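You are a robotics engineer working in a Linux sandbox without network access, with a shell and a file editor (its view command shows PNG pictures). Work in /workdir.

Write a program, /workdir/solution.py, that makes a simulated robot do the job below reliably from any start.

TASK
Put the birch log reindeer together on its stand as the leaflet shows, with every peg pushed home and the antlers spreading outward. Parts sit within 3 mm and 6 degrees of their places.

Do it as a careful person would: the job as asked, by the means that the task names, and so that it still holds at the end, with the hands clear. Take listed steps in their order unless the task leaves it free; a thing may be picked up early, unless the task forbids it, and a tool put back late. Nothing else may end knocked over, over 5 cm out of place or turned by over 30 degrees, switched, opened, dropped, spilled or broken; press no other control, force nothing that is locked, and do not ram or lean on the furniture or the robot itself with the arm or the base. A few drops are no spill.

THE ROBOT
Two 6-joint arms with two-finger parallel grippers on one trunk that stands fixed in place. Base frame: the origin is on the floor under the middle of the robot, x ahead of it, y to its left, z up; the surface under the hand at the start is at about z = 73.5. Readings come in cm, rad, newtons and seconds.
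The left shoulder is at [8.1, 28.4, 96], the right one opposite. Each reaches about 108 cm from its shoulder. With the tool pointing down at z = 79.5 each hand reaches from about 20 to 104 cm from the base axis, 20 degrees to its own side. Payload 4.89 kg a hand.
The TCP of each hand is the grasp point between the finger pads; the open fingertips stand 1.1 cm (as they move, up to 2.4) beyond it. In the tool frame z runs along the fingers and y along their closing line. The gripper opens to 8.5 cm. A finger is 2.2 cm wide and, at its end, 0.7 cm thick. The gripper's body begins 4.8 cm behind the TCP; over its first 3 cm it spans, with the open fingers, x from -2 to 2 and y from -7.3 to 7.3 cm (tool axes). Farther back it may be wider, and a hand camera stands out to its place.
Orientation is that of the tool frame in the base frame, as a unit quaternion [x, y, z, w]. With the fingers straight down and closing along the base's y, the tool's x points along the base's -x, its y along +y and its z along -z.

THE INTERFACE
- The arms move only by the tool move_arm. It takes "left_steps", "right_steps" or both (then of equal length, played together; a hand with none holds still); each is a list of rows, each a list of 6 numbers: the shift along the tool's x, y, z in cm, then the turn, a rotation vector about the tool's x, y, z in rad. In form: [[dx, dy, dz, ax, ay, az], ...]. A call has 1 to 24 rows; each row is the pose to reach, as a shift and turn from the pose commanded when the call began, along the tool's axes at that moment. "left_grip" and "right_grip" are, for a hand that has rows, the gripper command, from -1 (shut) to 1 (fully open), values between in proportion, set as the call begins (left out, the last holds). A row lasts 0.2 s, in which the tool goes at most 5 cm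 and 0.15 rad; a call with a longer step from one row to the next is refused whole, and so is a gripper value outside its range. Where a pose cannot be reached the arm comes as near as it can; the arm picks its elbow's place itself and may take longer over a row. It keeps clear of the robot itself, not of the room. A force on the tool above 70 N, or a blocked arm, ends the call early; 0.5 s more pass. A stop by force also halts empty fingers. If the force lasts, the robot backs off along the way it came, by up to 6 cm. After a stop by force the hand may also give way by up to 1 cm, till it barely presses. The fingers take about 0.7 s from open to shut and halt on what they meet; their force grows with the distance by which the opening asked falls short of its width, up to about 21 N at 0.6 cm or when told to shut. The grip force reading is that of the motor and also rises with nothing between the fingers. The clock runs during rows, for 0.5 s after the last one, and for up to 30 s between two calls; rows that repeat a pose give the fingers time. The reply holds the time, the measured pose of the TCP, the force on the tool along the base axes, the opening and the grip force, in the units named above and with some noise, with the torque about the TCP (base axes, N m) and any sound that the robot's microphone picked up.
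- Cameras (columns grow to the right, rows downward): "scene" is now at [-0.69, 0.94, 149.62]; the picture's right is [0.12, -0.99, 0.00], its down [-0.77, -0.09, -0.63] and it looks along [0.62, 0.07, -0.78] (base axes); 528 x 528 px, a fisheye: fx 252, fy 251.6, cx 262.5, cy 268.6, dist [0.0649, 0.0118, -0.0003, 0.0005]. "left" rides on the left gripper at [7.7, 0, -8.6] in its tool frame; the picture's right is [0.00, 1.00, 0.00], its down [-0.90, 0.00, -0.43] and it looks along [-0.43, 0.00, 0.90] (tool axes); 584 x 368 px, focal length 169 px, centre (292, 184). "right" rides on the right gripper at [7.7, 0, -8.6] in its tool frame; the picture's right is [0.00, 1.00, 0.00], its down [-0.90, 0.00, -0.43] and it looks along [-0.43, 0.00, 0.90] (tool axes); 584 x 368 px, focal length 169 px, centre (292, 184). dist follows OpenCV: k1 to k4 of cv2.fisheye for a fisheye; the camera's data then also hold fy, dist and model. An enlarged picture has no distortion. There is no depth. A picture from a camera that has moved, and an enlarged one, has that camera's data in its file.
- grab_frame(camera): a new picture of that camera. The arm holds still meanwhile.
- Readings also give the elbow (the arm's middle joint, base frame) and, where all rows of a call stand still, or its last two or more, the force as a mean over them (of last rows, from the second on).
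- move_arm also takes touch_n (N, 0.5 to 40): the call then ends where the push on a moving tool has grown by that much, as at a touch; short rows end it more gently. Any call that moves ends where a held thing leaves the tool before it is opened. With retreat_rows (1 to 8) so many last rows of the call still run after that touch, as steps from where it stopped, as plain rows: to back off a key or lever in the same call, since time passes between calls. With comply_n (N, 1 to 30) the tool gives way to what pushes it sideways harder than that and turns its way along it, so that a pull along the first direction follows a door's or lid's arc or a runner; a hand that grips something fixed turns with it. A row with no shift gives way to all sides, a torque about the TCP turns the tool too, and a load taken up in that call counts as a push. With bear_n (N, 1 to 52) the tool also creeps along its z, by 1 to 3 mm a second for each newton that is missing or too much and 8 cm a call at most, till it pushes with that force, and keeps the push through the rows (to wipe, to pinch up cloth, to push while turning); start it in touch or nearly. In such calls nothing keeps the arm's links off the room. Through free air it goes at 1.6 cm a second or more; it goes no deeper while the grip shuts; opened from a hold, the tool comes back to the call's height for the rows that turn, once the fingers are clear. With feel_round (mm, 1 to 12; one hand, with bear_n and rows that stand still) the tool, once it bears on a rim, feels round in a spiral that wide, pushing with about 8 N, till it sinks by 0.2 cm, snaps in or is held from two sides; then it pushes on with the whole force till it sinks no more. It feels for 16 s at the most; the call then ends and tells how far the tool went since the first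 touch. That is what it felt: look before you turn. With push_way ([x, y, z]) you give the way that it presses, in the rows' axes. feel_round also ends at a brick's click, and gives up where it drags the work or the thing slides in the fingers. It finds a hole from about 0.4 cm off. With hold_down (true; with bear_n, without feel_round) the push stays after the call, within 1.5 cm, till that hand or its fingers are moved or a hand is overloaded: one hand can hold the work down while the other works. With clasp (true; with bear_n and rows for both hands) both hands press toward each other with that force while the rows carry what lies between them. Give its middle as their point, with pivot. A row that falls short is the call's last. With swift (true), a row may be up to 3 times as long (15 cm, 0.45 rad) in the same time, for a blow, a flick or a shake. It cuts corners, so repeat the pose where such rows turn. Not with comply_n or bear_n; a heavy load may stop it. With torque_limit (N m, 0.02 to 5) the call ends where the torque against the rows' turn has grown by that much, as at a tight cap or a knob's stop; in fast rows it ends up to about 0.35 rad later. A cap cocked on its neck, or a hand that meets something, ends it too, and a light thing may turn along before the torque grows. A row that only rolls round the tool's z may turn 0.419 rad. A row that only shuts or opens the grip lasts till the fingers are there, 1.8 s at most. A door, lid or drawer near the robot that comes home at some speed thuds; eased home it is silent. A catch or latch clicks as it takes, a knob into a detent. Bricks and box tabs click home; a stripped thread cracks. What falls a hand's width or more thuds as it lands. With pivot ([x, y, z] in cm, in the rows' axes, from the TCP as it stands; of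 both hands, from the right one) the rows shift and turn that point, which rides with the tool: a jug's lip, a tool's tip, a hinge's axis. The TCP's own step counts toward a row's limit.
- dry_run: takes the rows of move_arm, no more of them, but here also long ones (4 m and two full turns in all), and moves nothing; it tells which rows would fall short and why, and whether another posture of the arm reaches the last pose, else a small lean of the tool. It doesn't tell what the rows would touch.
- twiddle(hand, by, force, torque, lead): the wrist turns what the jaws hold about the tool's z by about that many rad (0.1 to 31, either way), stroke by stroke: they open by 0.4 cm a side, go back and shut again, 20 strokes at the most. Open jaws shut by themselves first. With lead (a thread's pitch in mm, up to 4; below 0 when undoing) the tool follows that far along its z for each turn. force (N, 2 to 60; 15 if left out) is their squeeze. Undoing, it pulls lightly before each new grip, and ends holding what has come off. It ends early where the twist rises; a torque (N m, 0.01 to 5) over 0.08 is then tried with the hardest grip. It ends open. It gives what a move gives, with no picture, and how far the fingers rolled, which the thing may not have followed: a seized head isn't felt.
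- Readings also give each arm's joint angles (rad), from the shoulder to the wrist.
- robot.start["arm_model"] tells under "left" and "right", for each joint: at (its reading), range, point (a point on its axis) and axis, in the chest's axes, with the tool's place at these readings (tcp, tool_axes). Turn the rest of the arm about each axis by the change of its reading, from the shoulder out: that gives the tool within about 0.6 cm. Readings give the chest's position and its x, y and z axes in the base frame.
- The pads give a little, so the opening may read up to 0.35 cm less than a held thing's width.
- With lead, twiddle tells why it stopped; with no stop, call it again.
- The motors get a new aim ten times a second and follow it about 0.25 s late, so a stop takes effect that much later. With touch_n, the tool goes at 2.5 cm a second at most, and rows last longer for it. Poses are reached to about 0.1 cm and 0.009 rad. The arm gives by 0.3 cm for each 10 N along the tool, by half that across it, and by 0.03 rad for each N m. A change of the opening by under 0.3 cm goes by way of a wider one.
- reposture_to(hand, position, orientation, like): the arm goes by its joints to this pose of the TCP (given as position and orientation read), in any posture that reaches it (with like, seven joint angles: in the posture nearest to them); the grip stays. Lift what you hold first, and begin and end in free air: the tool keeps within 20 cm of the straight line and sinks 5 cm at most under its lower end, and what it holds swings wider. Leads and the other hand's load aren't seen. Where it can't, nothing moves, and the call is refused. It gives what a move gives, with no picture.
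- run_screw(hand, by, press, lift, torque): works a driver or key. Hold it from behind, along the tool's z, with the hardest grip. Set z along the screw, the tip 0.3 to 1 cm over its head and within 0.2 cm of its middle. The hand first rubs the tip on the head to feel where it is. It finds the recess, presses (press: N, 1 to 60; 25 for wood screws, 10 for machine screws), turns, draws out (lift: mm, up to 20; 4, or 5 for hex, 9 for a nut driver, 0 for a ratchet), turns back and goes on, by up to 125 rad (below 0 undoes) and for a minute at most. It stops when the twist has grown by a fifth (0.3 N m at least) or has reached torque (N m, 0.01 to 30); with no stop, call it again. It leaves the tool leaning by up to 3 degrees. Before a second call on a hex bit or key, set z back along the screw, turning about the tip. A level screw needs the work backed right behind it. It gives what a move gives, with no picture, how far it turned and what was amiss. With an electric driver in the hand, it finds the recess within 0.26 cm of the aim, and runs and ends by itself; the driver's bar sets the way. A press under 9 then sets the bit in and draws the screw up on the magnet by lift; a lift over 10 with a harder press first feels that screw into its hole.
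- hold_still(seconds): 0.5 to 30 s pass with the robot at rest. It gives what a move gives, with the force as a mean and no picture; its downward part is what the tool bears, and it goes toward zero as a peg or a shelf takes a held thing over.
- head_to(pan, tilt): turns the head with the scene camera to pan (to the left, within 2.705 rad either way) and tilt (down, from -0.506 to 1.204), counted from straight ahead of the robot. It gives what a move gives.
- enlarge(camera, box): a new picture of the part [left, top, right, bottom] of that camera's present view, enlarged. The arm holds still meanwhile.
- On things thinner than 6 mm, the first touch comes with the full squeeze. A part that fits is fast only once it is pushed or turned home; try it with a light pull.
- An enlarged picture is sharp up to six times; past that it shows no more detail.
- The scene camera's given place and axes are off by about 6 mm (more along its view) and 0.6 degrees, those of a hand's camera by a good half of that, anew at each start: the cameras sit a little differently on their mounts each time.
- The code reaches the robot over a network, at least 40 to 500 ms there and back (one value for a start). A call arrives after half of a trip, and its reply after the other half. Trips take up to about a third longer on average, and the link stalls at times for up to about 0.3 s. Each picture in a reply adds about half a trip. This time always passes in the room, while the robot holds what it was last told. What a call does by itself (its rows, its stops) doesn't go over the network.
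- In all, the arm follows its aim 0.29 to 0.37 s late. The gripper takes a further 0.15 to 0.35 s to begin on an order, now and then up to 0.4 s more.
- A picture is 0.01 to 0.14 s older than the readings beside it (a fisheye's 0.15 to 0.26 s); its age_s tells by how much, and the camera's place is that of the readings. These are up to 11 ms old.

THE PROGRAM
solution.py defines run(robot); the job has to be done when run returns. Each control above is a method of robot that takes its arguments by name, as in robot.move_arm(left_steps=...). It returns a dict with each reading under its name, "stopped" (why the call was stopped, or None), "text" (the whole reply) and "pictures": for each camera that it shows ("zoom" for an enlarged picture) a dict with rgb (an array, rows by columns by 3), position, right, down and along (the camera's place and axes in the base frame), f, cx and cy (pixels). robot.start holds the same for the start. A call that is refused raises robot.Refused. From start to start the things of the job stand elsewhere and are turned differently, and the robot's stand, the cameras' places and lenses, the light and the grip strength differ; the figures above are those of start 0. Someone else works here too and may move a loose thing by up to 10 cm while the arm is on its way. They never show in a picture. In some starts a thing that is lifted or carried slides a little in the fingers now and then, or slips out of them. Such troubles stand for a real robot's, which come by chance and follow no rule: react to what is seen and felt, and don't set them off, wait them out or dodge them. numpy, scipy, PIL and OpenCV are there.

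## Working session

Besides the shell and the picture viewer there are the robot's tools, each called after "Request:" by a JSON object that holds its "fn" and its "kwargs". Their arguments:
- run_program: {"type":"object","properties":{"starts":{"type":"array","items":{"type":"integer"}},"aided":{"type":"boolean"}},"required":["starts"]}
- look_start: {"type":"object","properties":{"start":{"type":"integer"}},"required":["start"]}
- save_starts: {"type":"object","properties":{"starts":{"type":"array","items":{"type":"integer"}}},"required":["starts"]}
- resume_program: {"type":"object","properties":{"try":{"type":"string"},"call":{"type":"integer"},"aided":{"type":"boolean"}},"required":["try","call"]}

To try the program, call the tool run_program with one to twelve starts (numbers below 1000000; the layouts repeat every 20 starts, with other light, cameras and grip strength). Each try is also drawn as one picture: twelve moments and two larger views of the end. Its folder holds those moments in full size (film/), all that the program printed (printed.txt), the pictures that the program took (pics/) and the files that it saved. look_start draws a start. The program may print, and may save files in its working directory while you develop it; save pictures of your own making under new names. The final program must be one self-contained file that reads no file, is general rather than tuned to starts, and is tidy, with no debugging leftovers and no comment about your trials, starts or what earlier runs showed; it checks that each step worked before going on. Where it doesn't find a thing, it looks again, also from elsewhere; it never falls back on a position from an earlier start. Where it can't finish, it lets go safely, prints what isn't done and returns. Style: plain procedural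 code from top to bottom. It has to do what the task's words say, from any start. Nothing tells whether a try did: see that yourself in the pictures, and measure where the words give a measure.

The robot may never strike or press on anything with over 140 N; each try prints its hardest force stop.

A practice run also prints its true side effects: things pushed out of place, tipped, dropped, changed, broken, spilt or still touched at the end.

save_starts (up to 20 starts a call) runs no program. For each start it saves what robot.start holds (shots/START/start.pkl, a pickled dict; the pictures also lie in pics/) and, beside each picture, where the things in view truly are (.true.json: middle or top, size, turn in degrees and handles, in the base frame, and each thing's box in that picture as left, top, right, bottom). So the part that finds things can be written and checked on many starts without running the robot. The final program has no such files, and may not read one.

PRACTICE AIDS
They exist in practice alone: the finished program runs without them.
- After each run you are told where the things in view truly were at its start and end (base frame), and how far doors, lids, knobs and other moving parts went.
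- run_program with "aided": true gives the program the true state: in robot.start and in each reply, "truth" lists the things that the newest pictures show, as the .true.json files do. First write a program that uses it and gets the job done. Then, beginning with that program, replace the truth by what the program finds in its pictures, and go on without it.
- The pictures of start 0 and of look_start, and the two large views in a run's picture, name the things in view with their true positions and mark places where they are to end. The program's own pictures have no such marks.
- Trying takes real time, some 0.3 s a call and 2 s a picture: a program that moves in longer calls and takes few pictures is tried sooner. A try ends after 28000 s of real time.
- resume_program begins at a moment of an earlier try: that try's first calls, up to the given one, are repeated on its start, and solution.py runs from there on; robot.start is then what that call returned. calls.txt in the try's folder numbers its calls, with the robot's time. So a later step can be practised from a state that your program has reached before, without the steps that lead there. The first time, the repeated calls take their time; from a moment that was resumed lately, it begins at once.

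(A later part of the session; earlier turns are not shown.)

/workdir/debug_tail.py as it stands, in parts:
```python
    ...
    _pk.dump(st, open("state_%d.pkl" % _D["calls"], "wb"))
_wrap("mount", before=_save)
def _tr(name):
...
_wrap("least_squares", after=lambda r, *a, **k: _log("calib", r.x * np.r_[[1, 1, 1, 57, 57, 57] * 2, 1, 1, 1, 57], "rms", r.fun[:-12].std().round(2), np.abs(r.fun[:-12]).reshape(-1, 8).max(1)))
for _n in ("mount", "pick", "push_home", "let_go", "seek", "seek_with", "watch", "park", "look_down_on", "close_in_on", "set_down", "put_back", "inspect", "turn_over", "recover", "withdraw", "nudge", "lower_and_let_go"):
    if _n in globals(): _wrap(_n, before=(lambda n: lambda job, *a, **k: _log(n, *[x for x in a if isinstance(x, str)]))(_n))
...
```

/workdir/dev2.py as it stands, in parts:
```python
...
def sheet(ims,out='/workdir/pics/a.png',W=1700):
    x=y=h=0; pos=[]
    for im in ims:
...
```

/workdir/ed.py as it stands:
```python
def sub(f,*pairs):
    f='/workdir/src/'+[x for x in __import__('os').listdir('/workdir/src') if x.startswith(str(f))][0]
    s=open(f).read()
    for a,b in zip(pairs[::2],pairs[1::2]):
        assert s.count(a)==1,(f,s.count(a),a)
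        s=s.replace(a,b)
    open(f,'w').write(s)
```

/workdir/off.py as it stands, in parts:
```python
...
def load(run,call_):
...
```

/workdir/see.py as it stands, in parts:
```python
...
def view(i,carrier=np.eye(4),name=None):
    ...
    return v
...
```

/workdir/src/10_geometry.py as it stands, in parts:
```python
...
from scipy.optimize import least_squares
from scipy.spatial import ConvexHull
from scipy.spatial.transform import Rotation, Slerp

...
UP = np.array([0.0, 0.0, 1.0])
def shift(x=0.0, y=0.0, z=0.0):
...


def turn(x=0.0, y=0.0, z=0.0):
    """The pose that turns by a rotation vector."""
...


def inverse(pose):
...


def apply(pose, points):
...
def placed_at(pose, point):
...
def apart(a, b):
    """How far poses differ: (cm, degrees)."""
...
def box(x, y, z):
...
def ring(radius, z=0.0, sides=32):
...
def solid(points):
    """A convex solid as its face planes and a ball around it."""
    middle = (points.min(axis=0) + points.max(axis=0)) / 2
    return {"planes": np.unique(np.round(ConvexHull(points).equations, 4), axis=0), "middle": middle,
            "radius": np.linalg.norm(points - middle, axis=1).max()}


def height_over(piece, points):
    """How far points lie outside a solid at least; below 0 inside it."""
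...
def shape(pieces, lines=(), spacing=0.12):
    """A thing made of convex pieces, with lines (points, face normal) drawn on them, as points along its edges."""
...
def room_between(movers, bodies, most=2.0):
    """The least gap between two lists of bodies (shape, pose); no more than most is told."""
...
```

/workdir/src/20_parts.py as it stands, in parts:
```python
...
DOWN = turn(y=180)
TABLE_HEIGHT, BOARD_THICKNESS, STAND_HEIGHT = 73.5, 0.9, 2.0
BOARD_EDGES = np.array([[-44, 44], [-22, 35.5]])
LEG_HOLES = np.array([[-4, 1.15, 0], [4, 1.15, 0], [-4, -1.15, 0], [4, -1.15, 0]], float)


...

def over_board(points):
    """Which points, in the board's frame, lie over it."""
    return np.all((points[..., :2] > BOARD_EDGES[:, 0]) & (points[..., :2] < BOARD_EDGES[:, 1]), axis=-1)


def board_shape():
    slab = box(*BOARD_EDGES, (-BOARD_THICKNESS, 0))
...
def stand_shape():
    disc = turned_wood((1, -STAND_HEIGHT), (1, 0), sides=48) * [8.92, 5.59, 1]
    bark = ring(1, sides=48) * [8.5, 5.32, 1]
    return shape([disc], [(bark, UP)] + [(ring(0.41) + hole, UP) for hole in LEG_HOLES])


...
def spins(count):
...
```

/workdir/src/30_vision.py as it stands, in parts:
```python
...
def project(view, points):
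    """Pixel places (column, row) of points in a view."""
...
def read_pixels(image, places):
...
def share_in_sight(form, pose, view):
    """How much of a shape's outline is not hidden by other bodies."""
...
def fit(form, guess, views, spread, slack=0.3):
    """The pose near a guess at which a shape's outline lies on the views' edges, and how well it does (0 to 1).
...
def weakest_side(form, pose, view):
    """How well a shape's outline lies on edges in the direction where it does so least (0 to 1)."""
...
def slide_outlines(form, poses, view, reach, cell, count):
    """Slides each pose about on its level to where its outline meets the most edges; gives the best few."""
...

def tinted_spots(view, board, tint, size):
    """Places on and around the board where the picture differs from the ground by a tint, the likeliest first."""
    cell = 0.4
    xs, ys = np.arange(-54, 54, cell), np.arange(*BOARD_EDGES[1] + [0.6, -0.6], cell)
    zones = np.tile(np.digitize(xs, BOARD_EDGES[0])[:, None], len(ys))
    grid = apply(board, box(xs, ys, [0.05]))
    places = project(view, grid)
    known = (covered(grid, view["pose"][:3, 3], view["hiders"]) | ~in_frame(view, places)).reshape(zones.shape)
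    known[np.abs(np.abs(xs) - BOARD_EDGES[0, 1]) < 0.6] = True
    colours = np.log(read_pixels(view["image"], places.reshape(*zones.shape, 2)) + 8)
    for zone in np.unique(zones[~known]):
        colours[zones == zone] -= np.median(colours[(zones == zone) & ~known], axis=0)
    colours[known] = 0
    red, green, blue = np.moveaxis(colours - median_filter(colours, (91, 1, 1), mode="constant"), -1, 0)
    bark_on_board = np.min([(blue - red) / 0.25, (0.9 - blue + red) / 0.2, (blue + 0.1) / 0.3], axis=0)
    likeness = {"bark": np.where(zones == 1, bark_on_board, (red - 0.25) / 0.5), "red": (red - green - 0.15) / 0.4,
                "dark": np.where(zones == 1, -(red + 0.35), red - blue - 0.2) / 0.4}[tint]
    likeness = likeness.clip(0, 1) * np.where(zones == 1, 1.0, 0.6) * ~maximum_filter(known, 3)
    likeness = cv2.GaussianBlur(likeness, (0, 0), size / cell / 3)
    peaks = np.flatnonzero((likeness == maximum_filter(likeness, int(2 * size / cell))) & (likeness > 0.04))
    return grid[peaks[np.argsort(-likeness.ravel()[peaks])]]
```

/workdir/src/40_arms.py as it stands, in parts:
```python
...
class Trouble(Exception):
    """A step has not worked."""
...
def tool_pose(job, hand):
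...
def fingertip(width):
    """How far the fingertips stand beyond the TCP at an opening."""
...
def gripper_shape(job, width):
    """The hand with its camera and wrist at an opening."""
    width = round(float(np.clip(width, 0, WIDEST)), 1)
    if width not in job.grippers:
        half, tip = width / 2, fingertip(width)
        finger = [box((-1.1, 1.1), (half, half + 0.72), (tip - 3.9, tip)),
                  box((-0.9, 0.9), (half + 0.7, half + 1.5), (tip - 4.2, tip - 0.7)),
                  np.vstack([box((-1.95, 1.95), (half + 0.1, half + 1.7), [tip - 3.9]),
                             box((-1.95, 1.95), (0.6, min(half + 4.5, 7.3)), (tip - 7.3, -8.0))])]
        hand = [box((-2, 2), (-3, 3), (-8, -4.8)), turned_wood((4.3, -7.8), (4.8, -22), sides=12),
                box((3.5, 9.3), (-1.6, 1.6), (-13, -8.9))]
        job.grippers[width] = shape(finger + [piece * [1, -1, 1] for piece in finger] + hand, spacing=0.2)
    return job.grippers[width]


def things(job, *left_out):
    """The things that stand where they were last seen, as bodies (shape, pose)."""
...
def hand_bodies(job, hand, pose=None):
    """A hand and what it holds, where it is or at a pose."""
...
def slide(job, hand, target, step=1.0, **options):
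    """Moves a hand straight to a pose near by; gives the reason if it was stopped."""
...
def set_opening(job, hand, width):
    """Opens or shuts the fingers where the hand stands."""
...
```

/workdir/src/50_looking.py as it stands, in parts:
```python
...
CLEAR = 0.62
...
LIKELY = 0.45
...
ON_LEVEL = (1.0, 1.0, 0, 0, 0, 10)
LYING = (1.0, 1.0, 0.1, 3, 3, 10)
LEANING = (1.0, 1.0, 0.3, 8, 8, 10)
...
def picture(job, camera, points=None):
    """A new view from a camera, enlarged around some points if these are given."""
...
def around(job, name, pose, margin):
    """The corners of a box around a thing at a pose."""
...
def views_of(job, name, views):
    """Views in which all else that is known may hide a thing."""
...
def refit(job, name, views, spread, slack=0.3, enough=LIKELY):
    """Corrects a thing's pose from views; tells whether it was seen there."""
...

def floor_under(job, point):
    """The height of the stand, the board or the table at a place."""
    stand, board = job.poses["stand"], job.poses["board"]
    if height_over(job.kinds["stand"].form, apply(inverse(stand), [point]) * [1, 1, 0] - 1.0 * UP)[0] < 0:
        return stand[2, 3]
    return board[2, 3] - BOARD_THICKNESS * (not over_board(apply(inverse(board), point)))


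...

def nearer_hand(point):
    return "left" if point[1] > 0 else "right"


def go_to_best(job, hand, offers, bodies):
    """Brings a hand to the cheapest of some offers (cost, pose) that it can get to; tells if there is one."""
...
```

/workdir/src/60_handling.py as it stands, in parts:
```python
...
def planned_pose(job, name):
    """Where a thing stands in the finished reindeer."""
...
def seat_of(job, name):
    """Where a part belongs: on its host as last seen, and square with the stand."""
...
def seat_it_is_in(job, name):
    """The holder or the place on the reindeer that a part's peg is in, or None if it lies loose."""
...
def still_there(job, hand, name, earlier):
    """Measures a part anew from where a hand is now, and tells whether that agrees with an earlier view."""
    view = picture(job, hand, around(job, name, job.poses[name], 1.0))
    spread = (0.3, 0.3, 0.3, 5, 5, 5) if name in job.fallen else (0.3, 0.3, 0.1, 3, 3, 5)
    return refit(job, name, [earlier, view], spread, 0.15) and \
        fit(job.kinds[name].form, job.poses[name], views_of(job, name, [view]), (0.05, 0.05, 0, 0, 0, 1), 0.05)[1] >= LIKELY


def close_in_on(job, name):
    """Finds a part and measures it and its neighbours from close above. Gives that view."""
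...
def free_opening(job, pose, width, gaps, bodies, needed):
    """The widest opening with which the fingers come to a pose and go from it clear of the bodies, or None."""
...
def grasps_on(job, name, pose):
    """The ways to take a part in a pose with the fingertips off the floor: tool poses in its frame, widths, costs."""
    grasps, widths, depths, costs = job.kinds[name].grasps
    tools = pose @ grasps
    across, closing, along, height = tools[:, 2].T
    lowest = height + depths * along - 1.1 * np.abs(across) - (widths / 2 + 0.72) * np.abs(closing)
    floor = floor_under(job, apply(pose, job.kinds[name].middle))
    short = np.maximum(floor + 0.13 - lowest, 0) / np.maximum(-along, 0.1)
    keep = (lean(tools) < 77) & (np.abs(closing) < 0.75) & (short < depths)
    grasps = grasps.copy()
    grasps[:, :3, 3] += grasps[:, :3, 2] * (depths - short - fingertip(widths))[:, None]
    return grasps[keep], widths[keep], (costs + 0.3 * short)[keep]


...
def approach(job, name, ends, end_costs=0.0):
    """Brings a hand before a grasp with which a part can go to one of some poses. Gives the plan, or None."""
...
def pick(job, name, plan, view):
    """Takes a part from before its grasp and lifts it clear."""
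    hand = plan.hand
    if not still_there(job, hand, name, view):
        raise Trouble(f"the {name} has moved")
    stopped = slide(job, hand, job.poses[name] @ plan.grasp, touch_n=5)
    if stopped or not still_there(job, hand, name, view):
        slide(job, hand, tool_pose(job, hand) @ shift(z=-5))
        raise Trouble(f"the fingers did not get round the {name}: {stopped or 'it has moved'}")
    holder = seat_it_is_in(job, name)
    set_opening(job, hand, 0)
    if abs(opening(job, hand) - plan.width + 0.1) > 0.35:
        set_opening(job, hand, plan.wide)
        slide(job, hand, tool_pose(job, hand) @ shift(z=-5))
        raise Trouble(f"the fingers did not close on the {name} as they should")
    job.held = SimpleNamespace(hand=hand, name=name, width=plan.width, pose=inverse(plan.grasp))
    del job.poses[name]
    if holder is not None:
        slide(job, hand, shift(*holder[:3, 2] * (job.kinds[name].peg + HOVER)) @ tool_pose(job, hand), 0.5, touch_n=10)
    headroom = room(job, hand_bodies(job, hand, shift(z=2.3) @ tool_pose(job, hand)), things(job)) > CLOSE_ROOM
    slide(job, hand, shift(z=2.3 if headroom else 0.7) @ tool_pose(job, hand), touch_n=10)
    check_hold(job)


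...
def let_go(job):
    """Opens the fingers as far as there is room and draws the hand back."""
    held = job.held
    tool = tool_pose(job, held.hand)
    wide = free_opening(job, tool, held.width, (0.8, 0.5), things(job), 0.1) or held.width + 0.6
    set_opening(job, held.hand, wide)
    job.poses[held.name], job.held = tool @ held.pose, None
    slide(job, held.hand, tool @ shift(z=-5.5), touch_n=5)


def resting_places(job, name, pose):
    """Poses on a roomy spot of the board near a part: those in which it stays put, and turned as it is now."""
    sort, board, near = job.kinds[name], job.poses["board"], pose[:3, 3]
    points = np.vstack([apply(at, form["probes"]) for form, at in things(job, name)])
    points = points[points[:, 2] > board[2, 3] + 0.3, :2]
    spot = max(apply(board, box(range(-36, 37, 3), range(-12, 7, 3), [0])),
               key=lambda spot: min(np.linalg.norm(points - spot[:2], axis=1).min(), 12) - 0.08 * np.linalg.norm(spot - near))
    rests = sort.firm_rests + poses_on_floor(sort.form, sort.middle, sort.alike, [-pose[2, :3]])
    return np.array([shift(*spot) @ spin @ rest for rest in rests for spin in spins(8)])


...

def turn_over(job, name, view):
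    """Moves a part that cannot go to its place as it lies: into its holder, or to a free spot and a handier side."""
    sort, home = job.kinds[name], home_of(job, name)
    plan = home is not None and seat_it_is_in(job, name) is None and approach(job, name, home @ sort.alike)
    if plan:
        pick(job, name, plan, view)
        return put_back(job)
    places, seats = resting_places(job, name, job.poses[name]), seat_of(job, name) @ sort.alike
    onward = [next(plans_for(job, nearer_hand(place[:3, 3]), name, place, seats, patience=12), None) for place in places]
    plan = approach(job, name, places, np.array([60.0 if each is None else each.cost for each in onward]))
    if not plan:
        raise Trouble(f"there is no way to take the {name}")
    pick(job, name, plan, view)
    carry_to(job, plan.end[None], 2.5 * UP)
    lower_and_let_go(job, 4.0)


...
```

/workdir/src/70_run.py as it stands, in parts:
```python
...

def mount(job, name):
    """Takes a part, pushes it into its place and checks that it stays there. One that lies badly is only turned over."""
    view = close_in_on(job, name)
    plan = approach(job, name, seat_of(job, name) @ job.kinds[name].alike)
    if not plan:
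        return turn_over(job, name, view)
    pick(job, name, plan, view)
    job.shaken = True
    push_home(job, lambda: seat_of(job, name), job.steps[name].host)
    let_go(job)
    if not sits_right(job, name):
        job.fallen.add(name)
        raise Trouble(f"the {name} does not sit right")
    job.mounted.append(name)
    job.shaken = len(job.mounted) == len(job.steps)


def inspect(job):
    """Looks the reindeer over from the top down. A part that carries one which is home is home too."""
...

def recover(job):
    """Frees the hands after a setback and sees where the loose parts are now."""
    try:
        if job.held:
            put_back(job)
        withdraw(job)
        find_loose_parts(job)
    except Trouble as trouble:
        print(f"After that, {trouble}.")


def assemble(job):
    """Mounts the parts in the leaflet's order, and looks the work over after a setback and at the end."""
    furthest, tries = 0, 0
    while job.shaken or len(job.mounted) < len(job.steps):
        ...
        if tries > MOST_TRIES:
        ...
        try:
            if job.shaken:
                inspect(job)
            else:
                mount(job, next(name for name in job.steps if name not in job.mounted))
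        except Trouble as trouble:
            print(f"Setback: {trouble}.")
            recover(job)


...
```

View /workdir/pics/a.png

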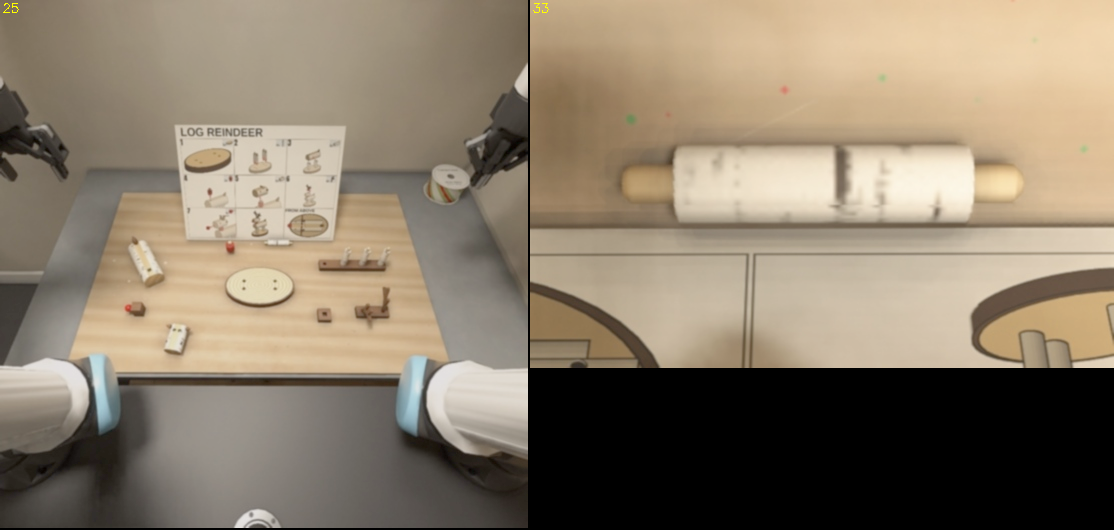

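```bash
cd /workdir && cat dev2.py | head -60; cat t23.py t24.py; grep -n "seek_with" -A2 runs/024_start32/log.txt | head -30 | cut -c1-160;  grep -n "neck has left" -A22 runs/024_start42/log.txt | cut -c1-160
```

```text
import glob,pickle,sys,time,json
for f in sorted(glob.glob('/workdir/src/*.py')): exec(compile(open(f).read(),f,'exec'))
np.set_printoptions(precision=3,suppress=True,linewidth=170)
from PIL import Image, ImageDraw
def draw(view,items,scale=1.5,crop=True,text=''):
    im=np.clip(view['image'],0,255); allp=[]
    im=(255*(im/255)**0.7).astype(np.uint8)
    im=cv2.resize(im,None,fx=scale,fy=scale,interpolation=cv2.INTER_CUBIC)
    for form,pose in items:
        T=view['carrier']@pose; p,_,_=outline(form,T,view)
        if not len(p): continue
        uv=(project(view,apply(T,p))+.5)*scale-.5; allp.append(uv)
        for u in uv: cv2.rectangle(im,(int(round(u[0])),int(round(u[1]))),(int(round(u[0]))+(scale>1.6),int(round(u[1]))+(scale>1.6)),(0,255,255),-1)
    if crop and allp:
        a=np.vstack(allp); l,t=np.maximum(a.min(0)-30,0).astype(int); r,b=(a.max(0)+30).astype(int); im=im[t:b,l:r].copy()
    if text: cv2.putText(im,text,(2,12),0,.42,(255,255,0))
    return im
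def sheet(ims,out='/workdir/pics/a.png',W=1700):
    x=y=h=0; pos=[]
    for im in ims:
        if x+im.shape[1]>W and x: x=0;y+=h;h=0
        pos.append((x,y)); x+=im.shape[1]+2; h=max(h,im.shape[0]+2)
    M=np.zeros((y+h,max(p[0]+i.shape[1] for p,i in zip(pos,ims)),3),np.uint8)
    for (x,y),im in zip(pos,ims): M[y:y+im.shape[0],x:x+im.shape[1]]=im
    Image.fromarray(M).save(out)
def rawview(s):
    T=shift(*s['position']); T[:3,:3]=Rotation.from_matrix(np.c_[s['right'],s['down'],s['along']]).as_matrix()
    return dict(image=cv2.GaussianBlur(s['rgb'].astype(np.float32),(0,0),.9),pose=T,f=s['f'],centre=np.array([s['cx'],s['cy']])-.5,size=np.array(s['rgb'].shape[1::-1]),hiders=[],carrier=np.eye(4))
def truth(n):
    T={}
    for c in ('scene','left','right'):
        for t in json.load(open(f'/workdir/shots/{n%20}/pics/000_{c}.true.json'))['things']: T[t['name'].split()[-1]]=t
    return T
exec(open('/workdir/dev2.py').read())
K=kit(); ST={s[0]:s[1] for s in leaflet_steps()}
class J: grippers={}
def form(n): return K[ST.get(n,n)].form
for run in sorted(glob.glob('/workdir/runs/02[23]*')):
    D=pickle.load(open(run+'/dbg.pkl','rb'))
    vs=[v for v in D['views'] if v['cam']=='scene' and v['f']<400 and 'nose' in v['poses']]
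    if not vs: continue
    v=dict(vs[0]); v['image']=cv2.imdecode(v['jpg'],1).astype(np.float32)
    v['hiders']=[(gripper_shape(J,w),T) for w,T in v['hands']]+[(form(n),T) for n,T in v['poses'].items()]
    arms=pickle.load(open(glob.glob('/workdir/runs/023_start24/state*')[0],'rb'))['arms']
    job=SimpleNamespace(arms=arms,reading={h+'_joint angles':posture_for(arms[h],T) for h,(w,T) in zip(HANDS,v['hands'])})
    v['hiders']+=[upper_arm(job,h) for h in HANDS]
    tr=[t for w in D['views'][v['id']:v['id']+8] for t in (w['truth'] or [])]
    out=[]
    for n in('body','head','neck'):
        t=next((t for t in tr if n in t['name'].split()),None)
        sort=K[n]; sp=tinted_spots(v,v['poses']['board'],sort.tint,sort.form['radius'])
        eye=v['pose'][:3,3]; h=(sort.rests[0]@shift(*sort.middle))[2,3]
        d=[np.linalg.norm((s+(eye-s)*h/(eye[2]-s[2]))[:2]-np.array(t['centre'][:2])) for s in sp] if t else [99]
        out.append(f"{n} {np.argmin(d)}/{len(sp)} {min(d):.1f}")
    print(run[-11:],' | '.join(out))
exec(open('/workdir/dev2.py').read())
K=kit(); ST={s[0]:s[1] for s in leaflet_steps()}
class J: grippers={}
def form(n): return K[ST.get(n,n)].form
ims=[]
_g=cv2.GaussianBlur; _r=read_pixels; cap={}
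def read_pixels(*a): cap['c']=_r(*a); return cap['c']
class C:
    def __getattr__(s,k): return getattr(_cv,k)
    def GaussianBlur(s,im,*a): cap['l']=im; return _g(im,*a)
_cv=cv2; cv2=C()
for run in ['023_start21','023_start22','022_start9','023_start28','023_start24','023_start27']:
    D=pickle.load(open('/workdir/runs/'+run+'/dbg.pkl','rb'))
    v=dict([v for v in D['views'] if v['cam']=='scene' and v['f']<400 and 'nose' in v['poses']][0]); v['image']=cv2.imdecode(v['jpg'],1).astype(np.float32)
    v['hiders']=[(gripper_shape(J,w),T) for w,T in v['hands']]+[(form(n),T) for n,T in v['poses'].items()]
    arms=pickle.load(open(glob.glob('/workdir/runs/023_start24/state*')[0],'rb'))['arms']
    job=SimpleNamespace(arms=arms,reading={h+'_joint angles':posture_for(arms[h],T) for h,(w,T) in zip(HANDS,v['hands'])})
    v['hiders']+=[upper_arm(job,h) for h in HANDS]
    sp=tinted_spots(v,v['poses']['board'],'bark',4)
    f=lambda a: cv2.resize(np.ascontiguousarray(np.swapaxes(a,0,1)[::-1]).clip(0,255).astype(np.uint8),None,fx=1.55,fy=1.55)
    ims+=[f(cap['c']),f(np.repeat(cap['l'][...,None]*255,3,2))]
sheet(ims)
66: 111.3   179 #74 seek_with body scene
67- 111.3   181 #75    pic 16 scene f 328
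68- 111.3   185 #76    pic 17 scene f 1316
--
70: 111.3   190 #76 seek_with neck scene
71- 111.3   195 #77    pic 18 scene f 328
72- 111.3   197 #78    pic 19 scene f 1393
--
74: 111.3   201 #78 seek_with head scene
75- 111.3   204 #79    pic 20 scene f 328
76- 111.3   206 #80    pic 21 scene f 1425
--
113: 155.4   250 #101 seek_with leg 1 scene
114- 155.4   252 #102    pic 25 scene f 328
115- 155.4   255 #103    pic 26 scene f 1469
--
123: 155.4   274 #106 seek_with body scene
124- 155.4   276 #107    pic 30 scene f 328
125- 155.4   278 #108    pic 31 scene f 1316
--
127: 155.4   285 #108 seek_with neck scene
128- 155.4   290 #109    pic 32 scene f 328
129- 155.4   291 #110    pic 33 scene f 1393
--
131: 155.4   293 #110 seek_with head scene
132- 155.4   296 #111    pic 34 scene f 328
133- 155.4   298 #112    pic 35 scene f 1425
--
154: 190.0   322 #122 seek_with leg 1 scene
155- 190.0   325 #123    pic 38 scene f 328
417: 516.3   881 #330   !! carry_to the neck has left the fingers
418- 516.3   881 #330 recover
419- 516.3   881 #330 withdraw
420- 516.3   881 #330 park left
421- 516.3   881 #330 park right
422- 520.6   886 #332    move right 16 {} [ 46.13 -44.96 108.99  -0.     0.11   0.23] F [0.4, -0.4, 0.2] w 0.0  
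423- 520.6   886 #332 seek_with neck scene
424- 520.6   888 #333    pic 84 scene f 328
425- 520.6   891 #334    pic 85 scene f 1459
426- 520.6   902 #334    fit95 neck [85] 0.37 [ 57.19  -6.94  75.43   1.36   0.05 -59.47] d [-0.8  -0.22 -1.25  0.    0.    0.  ]
427- 520.6   902 #334 seek_with head scene
428- 520.6   907 #335    pic 86 scene f 328
429- 520.6   911 #336    pic 87 scene f 1450
430- 520.6   918 #336    fit96 head [87] 0.79 [34.53 -8.84 74.43 -0.   -0.   -4.97] d [-0.05 -0.09 -1.7   0.    0.    0.  ]
431- 520.6   918 #336 inspect
432- 520.6   918 #336 watch left
433- 532.4   923 #338    move left 9 {} [38.08 15.7  92.41  0.12  0.23 20.04] F [0.5, -0.6, -0.2] w 7.08  
434- 532.4   923 #338 watch right
435- 535.8   928 #340    move right 9 {} [ 53.74 -27.53  92.39   0.12   0.23  19.92] F [0.0, 0.9, 0.3] w 0.0  
436- 537.0   931 #342    pic 88 left f 307
437- 537.0   932 #343    pic 89 right f 319
438- 537.0   934 #343    fit97 body [88, 89] 0.58 [ 47.53  -5.06  82.39  -0.17   0.36 -89.67] d [-0.24  0.04 -0.04 -0.35 -1.57  0.27]
439- 537.0   937 #343    fit98 body [88, 89] 0.58 [ 47.53  -5.06  82.39  -0.17   0.35 -89.67] d [-0.24  0.04 -0.04 -0.36 -1.57  0.27]
```

```bash
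cd /workdir && cat > t27.py <<'EOF'
import sys; sys.argv=['see.py','024_start32']
exec(open('/workdir/see.py').read())
ims=[]
def crop(v,pt,r=70,s=3.5):
    u=project(v,np.array([pt]))[0].astype(int); im=v['image'][max(u[1]-r,0):u[1]+r,max(u[0]-r,0):u[0]+r].astype(np.uint8)
    return cv2.resize(im,None,fx=s,fy=s,interpolation=cv2.INTER_CUBIC)
v=view(25); ims.append(crop(v,v['poses']['stand'][:3,3]))
for w in D['views'][25:60]:
    t=[t for t in w['truth'] or [] if 'leg' in t['name'] and t['centre'][2]<78.5]
    if t: print(w['id'],t[0]); break
S=v['poses']['stand']; c=np.array(t[0]['centre'])
for p in (c,apply(S,[0,3,0]),apply(S,[0,-3,0]),apply(S,[6.5,0,0]),apply(S,[0,-9,-2]),apply(S,[12,0,-2])): print(np.log(read_pixels(v['image'],project(v,p[None])[None])+8).ravel())
D=pickle.load(open('/workdir/runs/024_start42/dbg.pkl','rb')); v=view(84); ims.append(crop(v,v['poses']['body'][:3,3]))
D=pickle.load(open('/workdir/runs/024_start35/dbg.pkl','rb'))
i=[w['id'] for w in D['views'] if w['cam']=='scene' and w['f']<400 and w['id']>50][0]; print(i); v=view(i); ims.append(crop(v,v['poses']['stand'][:3,3]+[0,0,3]))
sheet(ims)
EOF
python t27.py; ./fl 024_start35 255 300 | cut -c1-130
```

```text
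25 {'name': 'birch leg', 'centre': [49.9, -4.2, 77.2], 'size': [1.6, 1.6, 8.2], 'yaw': -168.0, 'tilt': 90, 'foot_top_z': [76.2, 78.2]}
[5.347 5.288 5.157]
[5.503 5.449 5.34 ]
[5.538 5.395 5.083]
[5.542 5.402 5.093]
[5.385 5.226 4.977]
[5.333 5.159 4.883]
66
#255 move left 20 {} [42.57 -4.48 88.18 0.61 0 74.4] w 5.36 
#255 FORCED DROP body 20 22
#256 move left 2 {'left_grip': np.float64(0.5529411764705883)} [42.68 -5.04 88.49 0.89 0.38 89.84] w 6.69 
#257 move left 1 {'left_grip': -1.0} [42.77 -5.11 88.85 0.76 0.76 89.84] w 4.52 
#257 watch right
#259 move right 16 {} [19.75 -7.11 95.98 -0.12 0.12 -79.86] w 3.25 
#262 fit78 body [64, 65] 0.26 [42.79 -4.77 85.65 2.6 6.48 -90.42] d [-0.35 -0.08 0.35 -1.45 -5.81 0.34]
#262 fit79 body [64, 65] 0.71 [42.64 -4.83 83.43 -1.45 2.09 -90.11] d [0.06 0.12 2.23 0.23 5.36 -0.41]
#262 fit80 stand [64, 65] 0.75 [42.6 -5.01 76.38 -1.99 1.4 -90.81] d [0.05 0.04 0 -0.74 1.41 -0.62]
#263 move left 1 {} [42.94 -5.26 90.25 0.13 0.89 89.35] w 0.0 STOP 1 the held thing left t
#263 !! push_home the body has left the fingers
#263 recover
#263 withdraw
#265 move left 15 {} [43.02 -2.28 90.84 -0.12 0.86 74.72] w 0.0 STOP 5 the held thing left t
#267 move right 16 {} [46.01 -44.96 109.1 0.11 0.34 -0.46] w 3.25 
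#269 move left 14 {} [45.89 34.92 109.05 -0.23 -0.23 0.11] w 0.0 
#269 seek_with body scene
#271 fit81 body [67] 0.61 [49.5 -5.93 80.19 83.38 -111.16 -52.37] d [-2.15 -2.64 3.66 0 0 0.]
#272 fit82 body [68] 0.18 [22.74 6.96 75.84 47.39 -46.04 -81.27] d [-2.86 5.2 -0.69 0 0 0.]
#273 fit83 body [69] 0.23 [15.67 -23.69 75.31 -52.62 52.18 -78.79] d [-4.87 -0.56 -1.22 0 0 0.]
#274 fit84 body [70] 0.26 [20.39 13.89 76.2 -51.11 50.72 -79.55] d [-7.54 -2.64 -0.33 0 0 0.]
#274 seek_with neck scene
#276 fit85 neck [72] 0.73 [43.97 -20.17 75.38 0 0 -34.15] d [0.55 -0.19 -1.25 0 0 0.]
#276 seek_with head scene
#278 fit86 head [74] 0.80 [28.28 9.14 74.38 0 0 166.3] d [-1.39 0.33 -1.7 0 0 0.]
#278 inspect
#278 watch left
#280 move left 12 {} [39.43 11.13 84.47 0.11 0.23 -0.11] w 0.0 
#280 watch right
#282 move right 11 {} [39.5 -28.94 84.33 0 0 0.11] w 3.25 
#285 fit87 leg [75, 76] 0.25 [41.36 -8.99 76.43 0.75 -1.14 -90.9] d [-0.03 0 -0.01 0.11 -3.35 -0.07]
#285 fit88 leg [75, 76] 0.65 [41.36 -8.99 76.44 3.28 -4.68 -91.51] d [-0.03 -0.01 -0.01 -0.58 -7.2 -0.73]
#285 sits leg 4 True [0.01 -0.03 -0.01 7.2 -0.45 -0.79] plan [0.01 -0.03 -0.01 7.2 -0.45 -0.79]
#285 watch left
#287 move left 3 {} [39.48 19.05 84.44 0 0.23 -0.11] w 0.0 
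#287 watch right
#289 move right 3 {} [39.37 -20.86 84.42 -0.34 -0.34 -0.34] w 3.25 
#292 fit89 leg [77, 78] 0.65 [41.42 -1. 76.37 0.96 -0.07 -89.68] d [-0.08 -0.01 -0.03 0.94 -2.81 1.13]
#292 fit90 leg [77, 78] 0.64 [41.43 -1. 76.36 0.97 -0.07 -89.68] d [-0.08 -0.01 -0.03 0.95 -2.82 1.13]
#292 sits leg 3 True [0.01 -0.08 -0.03 2.8 0.94 1.14] plan [0.01 -0.08 -0.03 2.8 0.94 1.14]
#292 watch left
#294 move left 3 {} [41.74 10.88 84.48 0.34 -0.23 -0.11] w 0.0 
#294 watch right
#296 move right 3 {} [41.96 -29.14 84.56 0.23 0.23 0.23] w 3.25 
#299 fit91 leg [79, 80] 0.34 [43.69 -9.02 75.92 -4.1 2.61 -91.29] d [-0.01 0.01 -0.44 -0.57 2.11 -0.51]
#299 fit92 leg [79, 80] 0.33 [43.69 -9.02 75.91 -4.19 2.32 -91.2] d [0 0 -0.46 -0.8 1.98 -0.42]
#299 sits leg 2 False [0.01 -0.03 0.02 2.57 0.63 2.36] plan [0.01 -0.03 0.02 2.57 0.63 2.36]
#299 watch left
```

View /workdir/pics/a.png

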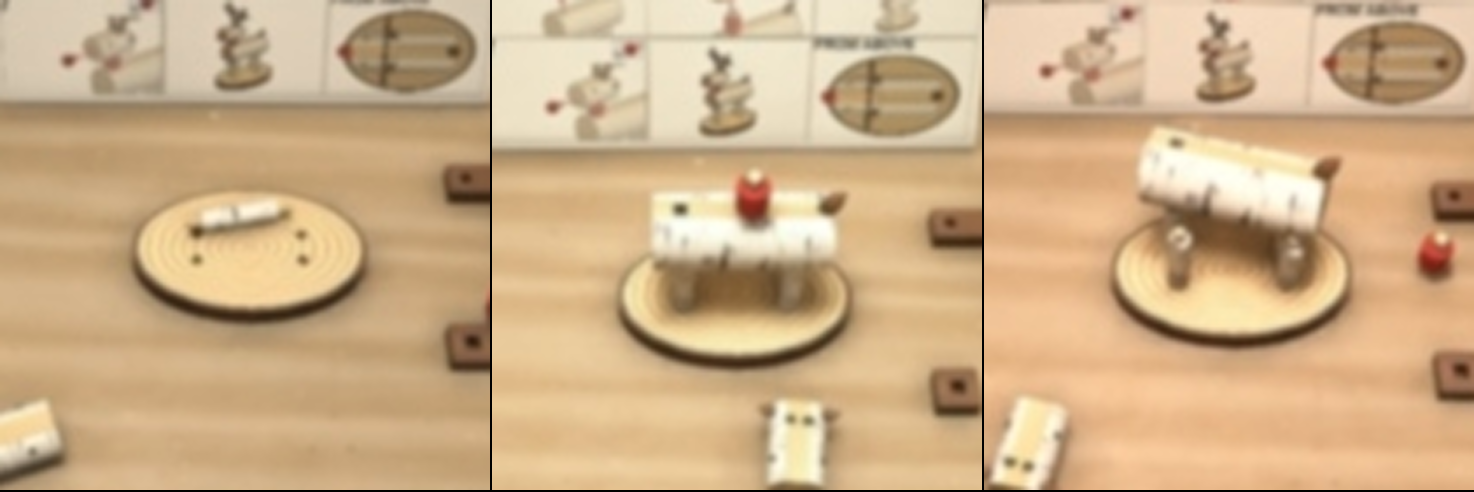

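```bash
cd /workdir && cp -r src src_024 && grep -n "floor_under\|over_board" src/*.py && cat > /tmp/e1.py <<'EOF'
from ed import sub
sub(10,'from scipy.spatial import ConvexHull\n','from scipy.spatial import ConvexHull, KDTree\n',
'''    """A convex solid as its face planes and a ball around it."""
    middle = (points.min(axis=0) + points.max(axis=0)) / 2
    return {"planes": np.unique(np.round(ConvexHull(points).equations, 4), axis=0), "middle": middle,
            "radius": np.linalg.norm(points - middle, axis=1).max()}
''','''    """A convex solid as its face planes, a ball around it and the heights of its foot and top."""
    middle = (points.min(axis=0) + points.max(axis=0)) / 2
    return {"planes": np.unique(np.round(ConvexHull(points).equations, 4), axis=0), "middle": middle,
            "radius": np.linalg.norm(points - middle, axis=1).max(), "foot": points[:, 2].min(), "top": points[:, 2].max()}
''')
sub(20,'''def over_board(points):
    """Which points, in the board's frame, lie over it."""
    return np.all((points[..., :2] > BOARD_EDGES[:, 0]) & (points[..., :2] < BOARD_EDGES[:, 1]), axis=-1)


''','',
'''LEG_HOLES = np.array([[-4, 1.15, 0], [4, 1.15, 0], [-4, -1.15, 0], [4, -1.15, 0]], float)
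''','''BARE_STAND = np.array([8.5, 5.32, 1])
LEG_HOLES = np.array([[-4, 1.15, 0], [4, 1.15, 0], [-4, -1.15, 0], [4, -1.15, 0]], float)
LEG_TOPS = solid(box((-4.3, 4.3), (-1.4, 1.4), (6, 7.1)))
''',
'''    bark = ring(1, sides=48) * [8.5, 5.32, 1]
    return shape([disc], [(bark, UP)] + [(ring(0.41) + hole, UP) for hole in LEG_HOLES])''',
'''    return shape([disc], [(ring(1, sides=48) * BARE_STAND, UP)] + [(ring(0.41) + hole, UP) for hole in LEG_HOLES])''')
sub(30,'def tinted_spots(view, board, tint, size):','def tinted_spots(view, board, stand, tint, size):',
'''    places = project(view, grid)
    known =''','''    on_stand = np.linalg.norm((apply(inverse(stand), grid) / BARE_STAND)[:, :2], axis=1) < 0.97
    grid[on_stand, 2] += STAND_HEIGHT
    zones[on_stand.reshape(zones.shape)] = 3
    on_wood = zones % 2 == 1
    places = project(view, grid)
    known =''',
'''    bark_on_board = np.min([(blue - red) / 0.25, (0.9 - blue + red) / 0.2, (blue + 0.1) / 0.3], axis=0)
    likeness = {"bark": np.where(zones == 1, bark_on_board, (red - 0.25) / 0.5), "red": (red - green - 0.15) / 0.4,
                "dark": np.where(zones == 1, -(red + 0.35), red - blue - 0.2) / 0.4}[tint]
    likeness = likeness.clip(0, 1) * np.where(zones == 1, 1.0, 0.6) * ~maximum_filter(known, 3)
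''','''    bark_on_wood = np.min([(blue - red) / 0.25, (0.9 - blue + red) / 0.2, (blue + 0.1) / 0.3], axis=0)
    likeness = {"bark": np.where(on_wood, bark_on_wood, (red - 0.25) / 0.5), "red": (red - green - 0.15) / 0.4,
                "dark": np.where(on_wood, -(red + 0.35), red - blue - 0.2) / 0.4}[tint]
    likeness = likeness.clip(0, 1) * np.where(on_wood, 1.0, 0.6) * ~maximum_filter(known, 3)
''')
sub(40,'box((3.5, 9.3), (-1.6, 1.6), (-13, -8.9))','box((3.5, 9.8), (-2.2, 2.2), (-13, -7.9))')
s=open('/workdir/src/50_looking.py').read()
a=s.index('def floor_under'); b=s.index('def nearer_hand')
s=s[:a]+'''def floor_under(job, name, points):
    """The height of what a part would lie on below each point: table, board, holder, stand or reindeer."""
    floors = [(piece, job.poses["board"]) for piece in job.kinds["board"].form["solids"]]
    floors += [(job.kinds[other].form["solids"][0], job.poses[other])
               for other in ["stand"] + [log for log in ("body", "head") if log in job.mounted and log != name]]
    floors += [(LEG_TOPS, job.poses["stand"])] * (name == "body")
    heights = np.full(len(points), job.poses["board"][2, 3] - BOARD_THICKNESS)
    for piece, pose in floors:
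        local = apply(inverse(pose), points)
        over = (local[:, 2] > piece["foot"]) & (height_over(piece, local * [1, 1, 0] + (piece["top"] - 0.01) * UP) < 0)
        heights[over] = np.maximum(heights[over], pose[2, 3] + piece["top"])
    return heights


def floors_in_sight(job, name, eye, point, reach):
    """The places near a line of sight on which a part may lie, one for each floor that the line passes."""
    sort = job.kinds[name]
    height = apply(sort.rests[0], sort.middle)[2]
    line = point + np.outer(TABLE_HEIGHT + np.arange(0, 20, 0.2) + height - point[2], (eye - point) / (eye - point)[2])
    under = np.array([floor_under(job, name, line + offset) for radius in (0.8, reach) for offset in ring(radius, sides=8)])
    floors = np.unique(under[np.abs(line[:, 2] - height - under) < 0.15])
    return [np.r_[line[np.abs(line[:, 2] - height - floor).argmin(), :2], floor] for floor in floors]


def recognise(job, name, view, point, may_lean=False):
    """The pose in which a loose part best explains a view toward a point, and its score."""
    sort = job.kinds[name]
    view, = views_of(job, name, [view])
    reach = max(3.0, 0.7 * sort.form["radius"])
    trials = [(sort.rests[:1], ON_LEVEL)] * (name not in job.fallen) + [(sort.rests, LYING)] + [(sort.leanings, LEANING)] * may_lean
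    best = (None, 0.0)
    for rests, spread in trials:
        to_beat = best[1] + 0.02
        for place in floors_in_sight(job, name, view["pose"][:3, 3], point, reach):
            poses = [shift(*place) @ spin @ rest for rest in rests for spin in spins(36)]
            for guess in slide_outlines(sort.form, poses, view, reach, reach / 10, 6 + len(rests) // 4):
                pose, score = fit(sort.form, guess, [view], spread, reach / 10)
                borne = spread == LEANING or abs(floor_under(job, name, apply(pose, [sort.middle]))[0] - place[2]) < 0.1
                score = min(score, weakest_side(sort.form, pose, view) + 0.15)
                if score > to_beat and borne and share_in_sight(sort.form, pose, view) > 0.5:
                    best, to_beat = (pose, score), score
        if best[1] >= CLEAR + 0.08 * (name in job.fallen):
            break
    return best


def seek_with(job, name, camera, tries, enough=LIKELY):
    """Enlarges the spots of a camera's view that have a part's tint; gives poses it may lie in, the likeliest first."""
    sort, wide = job.kinds[name], picture(job, camera)
    wide["hiders"] += things(job, name, *("body", "head") * (sort.tint == "red"))
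    size = sort.form["radius"]
    found = []
    for spot in tinted_spots(wide, job.poses["board"], job.poses["stand"], sort.tint, size)[:tries]:
        close = picture(job, camera, spot + box(*[(-size - 1.5, size + 1.5)] * 2, (-2, 2)))
        found.append(recognise(job, name, close, spot))
        if found[-1][1] >= CLEAR:
            break
    return [pose for pose, score in sorted(found, key=lambda entry: -entry[1]) if score >= enough]


'''+s[b:]
open('/workdir/src/50_looking.py','w').write(s)
sub(60,'''    floor = floor_under(job, apply(pose, job.kinds[name].middle))
''','''    floor, = floor_under(job, name, apply(pose, [job.kinds[name].middle]))
''',
'''    """Measures a part anew from where a hand is now, and tells whether that agrees with an earlier view."""
    view = picture(job, hand, around(job, name, job.poses[name], 1.0))
    spread = (0.3, 0.3, 0.3, 5, 5, 5) if name in job.fallen else (0.3, 0.3, 0.1, 3, 3, 5)
    return refit(job, name, [earlier, view], spread, 0.15) and \\
        fit(job.kinds[name].form, job.poses[name], views_of(job, name, [view]), (0.05, 0.05, 0, 0, 0, 1), 0.05)[1] >= LIKELY
''','''    """Measures a part anew from where a hand is now; tells whether nothing speaks against an earlier view."""
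    form, view = job.kinds[name].form, picture(job, hand, around(job, name, job.poses[name], 1.0))
    new, = views_of(job, name, [view])
    if share_in_sight(form, job.poses[name], new) < 0.25:
        return True
    spread = (0.3, 0.3, 0.3, 5, 5, 5) if name in job.fallen else (0.3, 0.3, 0.1, 3, 3, 5)
    return refit(job, name, [earlier, view], spread, 0.15) and \\
        fit(form, job.poses[name], [new], (0.05, 0.05, 0, 0, 0, 1), 0.05)[1] >= LIKELY
''',
'''    """Opens the fingers as far as there is room and draws the hand back."""
    held = job.held
    tool = tool_pose(job, held.hand)
    wide = free_opening(job, tool, held.width, (0.8, 0.5), things(job), 0.1) or held.width + 0.6
    set_opening(job, held.hand, wide)
    job.poses[held.name], job.held = tool @ held.pose, None
    slide(job, held.hand, tool @ shift(z=-5.5), touch_n=5)
''','''    """Opens the fingers as far as there is room and draws the hand back, first away from what is close beside them."""
    held, others = job.held, things(job)
    tool = tool_pose(job, held.hand)
    set_opening(job, held.hand, free_opening(job, tool, held.width, (0.8, 0.5), others, 0.1) or held.width + 0.6)
    job.poses[held.name], job.held = tool @ held.pose, None
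    out = max((tool @ shift(x=aside) for aside in (0, -0.4, 0.4)),
              key=lambda pose: room_between(hand_bodies(job, held.hand, pose), others, 0.3))
    if not np.allclose(out, tool):
        slide(job, held.hand, out, touch_n=5)
    slide(job, held.hand, out @ shift(z=-5.5), touch_n=5)


def free_space(job, name, points):
    """How far points are from the nearest edge of any thing but one, seen from above."""
    edges = np.vstack([apply(pose, form["probes"]) for form, pose in things(job, name)])
    return KDTree(edges[:, :2]).query(points[..., :2])[0]
''',
'''    sort, board, near = job.kinds[name], job.poses["board"], pose[:3, 3]
    points = np.vstack([apply(at, form["probes"]) for form, at in things(job, name)])
    points = points[points[:, 2] > board[2, 3] + 0.3, :2]
    spot = max(apply(board, box(range(-36, 37, 3), range(-12, 7, 3), [0])),
               key=lambda spot: min(np.linalg.norm(points - spot[:2], axis=1).min(), 12) - 0.08 * np.linalg.norm(spot - near))
''','''    sort, spots = job.kinds[name], apply(job.poses["board"], box(range(-36, 37, 3), range(-12, 7, 3), [0]))
    spot = spots[np.argmax(free_space(job, name, spots).clip(max=12) - 0.08 * np.linalg.norm(spots - pose[:3, 3], axis=1))]
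''',
'''def turn_over(job, name, view):''','''def drag_clear(job, name):
    """Draws a part that the fingers cannot get round toward free space, with the shut fingertips pressed on its top."""
    sort, pose = job.kinds[name], job.poses[name]
    points, middle = apply(pose, sort.form["probes"]), apply(pose, sort.middle)
    way = max(ring(1, sides=16), key=lambda way: sum(free_space(job, name, points + step * way).min() for step in (1, 2, 3)))
    hand, over = nearer_hand(middle), shift(*middle[:2] - 0.4 * way[:2], points[:, 2].max() + 2.5)
    over = over @ turn(z=np.degrees(np.arctan2(way[1], way[0])))
    set_opening(job, hand, 0)
    offers = [(i, over @ spin @ DOWN @ shift(z=-fingertip(0))) for i, spin in enumerate(spins(4)[[2, 0, 1, 3]])]
    if not go_to_best(job, hand, offers, things(job)):
        raise Trouble(f"there is no way to take the {name}")
    job.fallen.add(name)
    if slide(job, hand, shift(z=middle[2] - over[2, 3]) @ tool_pose(job, hand), 0.3, touch_n=2):
        slide(job, hand, shift(*2.6 * way) @ tool_pose(job, hand), 0.2, bear_n=3)
    slide(job, hand, shift(z=3) @ tool_pose(job, hand))


def turn_over(job, name, view):''',
'''    if not plan:
        raise Trouble(f"there is no way to take the {name}")
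    pick(job, name, plan, view)
    carry_to''','''    if not plan:
        return drag_clear(job, name)
    pick(job, name, plan, view)
    carry_to''')
sub(70,'''def mount(job, name):
    """Takes a part, pushes it into its place and checks that it stays there. One that lies badly is only turned over."""
    view = close_in_on(job, name)
    plan = approach(job, name, seat_of(job, name) @ job.kinds[name].alike)
    if not plan:
        return turn_over(job, name, view)
    pick''','''def mount(job, name, view):
    """Takes a part, pushes it into its place and checks that it stays there. One that lies badly is only turned over."""
    plan = approach(job, name, seat_of(job, name) @ job.kinds[name].alike)
    if not plan:
        return turn_over(job, name, view)
    pick''',
'''def recover(job):''','''def square_head(job):
    """Shuts the fingers once on the head if it has turned within the play of its pegs. Tells whether it did."""
    square = placed_at(planned_pose(job, "head"), job.poses["head"][:3, 3])
    if apart(job.poses["head"], square)[1] < 3:
        return False
    job.poses["head"] = square
    plan = approach(job, "head", square[None])
    if not plan:
        return False
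    job.shaken = True
    if not slide(job, plan.hand, square @ plan.grasp, touch_n=3):
        set_opening(job, plan.hand, 0)
        set_opening(job, plan.hand, plan.wide)
    slide(job, plan.hand, square @ plan.grasp @ shift(z=-5), touch_n=5)
    return True


def lies_on_work(job, name):
    """Whether a loose part touches what is mounted, so that this cannot be looked over before it is taken off."""
    mounted = [(job.kinds[other].form, job.poses[other]) for other in job.mounted]
    return seat_it_is_in(job, name) is None and room_between([(job.kinds[name].form, job.poses[name])], mounted) < 0.6


def recover(job):''',
'''        try:
            if job.shaken:
                inspect(job)
            else:
                mount(job, next(name for name in job.steps if name not in job.mounted))
''','''        name = next((name for name in job.steps if name not in job.mounted), None)
        try:
            view = name and close_in_on(job, name)
            if not job.shaken:
                mount(job, name, view)
            elif name and lies_on_work(job, name):
                turn_over(job, name, view)
            else:
                inspect(job)
                if len(job.mounted) == len(job.steps) and tries < 4:
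                    square_head(job)
''',
'''    """Shuts the fingers once on the head if it has turned within the play of its pegs. Tells whether it did."""
    square = placed_at(planned_pose(job, "head"), job.poses["head"][:3, 3])
    if apart(job.poses["head"], square)[1] < 3:
        return False
''','''    """Shuts the fingers once on the head if it has turned within the play of its pegs."""
    square = placed_at(planned_pose(job, "head"), job.poses["head"][:3, 3])
    if apart(job.poses["head"], square)[1] < 3:
        return
''','''    if not plan:
        return False
    job.shaken''','''    if not plan:
        return
    job.shaken''','''touch_n=5)
    return True
''','''touch_n=5)
''')
EOF
PYTHONPATH=/workdir python /tmp/e1.py && sed -i 's/^_wrap("mount", before=_save)/_wrap("close_in_on", before=_save)\n_wrap("square_head", before=lambda job: _save(job, ""))/; s/"nudge", /"drag_clear", "square_head", /' debug_tail.py && ./build.sh && sed -n 55,125p src/70_run.py
```

```text
src/20_parts.py:31:def over_board(points):
src/50_looking.py:94:def floor_under(job, point):
src/50_looking.py:99:    return board[2, 3] - BOARD_THICKNESS * (not over_board(apply(inverse(board), point)))
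src/50_looking.py:107:    floors = {floor_under(job, place) for place in point + ring(reach, sides=8)}
src/50_looking.py:116:                borne = spread == LEANING or abs(floor_under(job, apply(pose, sort.middle)) - floor) < 0.1
src/60_handling.py:124:    floor = floor_under(job, apply(pose, job.kinds[name].middle))
1893 solution.py

def inspect(job):
    """Looks the reindeer over from the top down. A part that carries one which is home is home too."""
    borne = set()
    for name in reversed(list(job.mounted)):
        if name not in borne:
            seat = seat_of(job, name)
            watch(job, "left", seat, [(job.kinds[name].form, seat)], [])
            watch(job, "right", seat, [(job.kinds[name].form, seat)], [], (tool_pose(job, "left") @ job.mounts["left"])[:3, 3])
            if not sits_right(job, name):
                print(f"The {name} is no longer home.")
                job.mounted.remove(name)
                job.fallen.add(name)
                continue
        borne.update([other for other in job.steps if job.steps[other].sort == "leg"] if name == "body" else [job.steps[name].host])
    job.shaken = False


def square_head(job):
    """Shuts the fingers once on the head if it has turned within the play of its pegs."""
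    square = placed_at(planned_pose(job, "head"), job.poses["head"][:3, 3])
    if apart(job.poses["head"], square)[1] < 3:
        return
    job.poses["head"] = square
    plan = approach(job, "head", square[None])
    if not plan:
        return
    job.shaken = True
    if not slide(job, plan.hand, square @ plan.grasp, touch_n=3):
        set_opening(job, plan.hand, 0)
        set_opening(job, plan.hand, plan.wide)
    slide(job, plan.hand, square @ plan.grasp @ shift(z=-5), touch_n=5)


def lies_on_work(job, name):
    """Whether a loose part touches what is mounted, so that this cannot be looked over before it is taken off."""
    mounted = [(job.kinds[other].form, job.poses[other]) for other in job.mounted]
    return seat_it_is_in(job, name) is None and room_between([(job.kinds[name].form, job.poses[name])], mounted) < 0.6


def recover(job):
    """Frees the hands after a setback and sees where the loose parts are now."""
    try:
        if job.held:
            put_back(job)
        withdraw(job)
        find_loose_parts(job)
    except Trouble as trouble:
        print(f"After that, {trouble}.")


def assemble(job):
    """Mounts the parts in the leaflet's order, and looks the work over after a setback and at the end."""
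    furthest, tries = 0, 0
    while job.shaken or len(job.mounted) < len(job.steps):
        furthest, tries = (len(job.mounted), 1) if len(job.mounted) > furthest else (furthest, tries + 1)
        if tries > MOST_TRIES:
            raise Trouble("the work does not get any further")
        name = next((name for name in job.steps if name not in job.mounted), None)
        try:
            view = name and close_in_on(job, name)
            if not job.shaken:
                mount(job, name, view)
            elif name and lies_on_work(job, name):
                turn_over(job, name, view)
            else:
                inspect(job)
                if len(job.mounted) == len(job.steps) and tries < 4:
                    square_head(job)
        except Trouble as trouble:
            print(f"Setback: {trouble}.")
```

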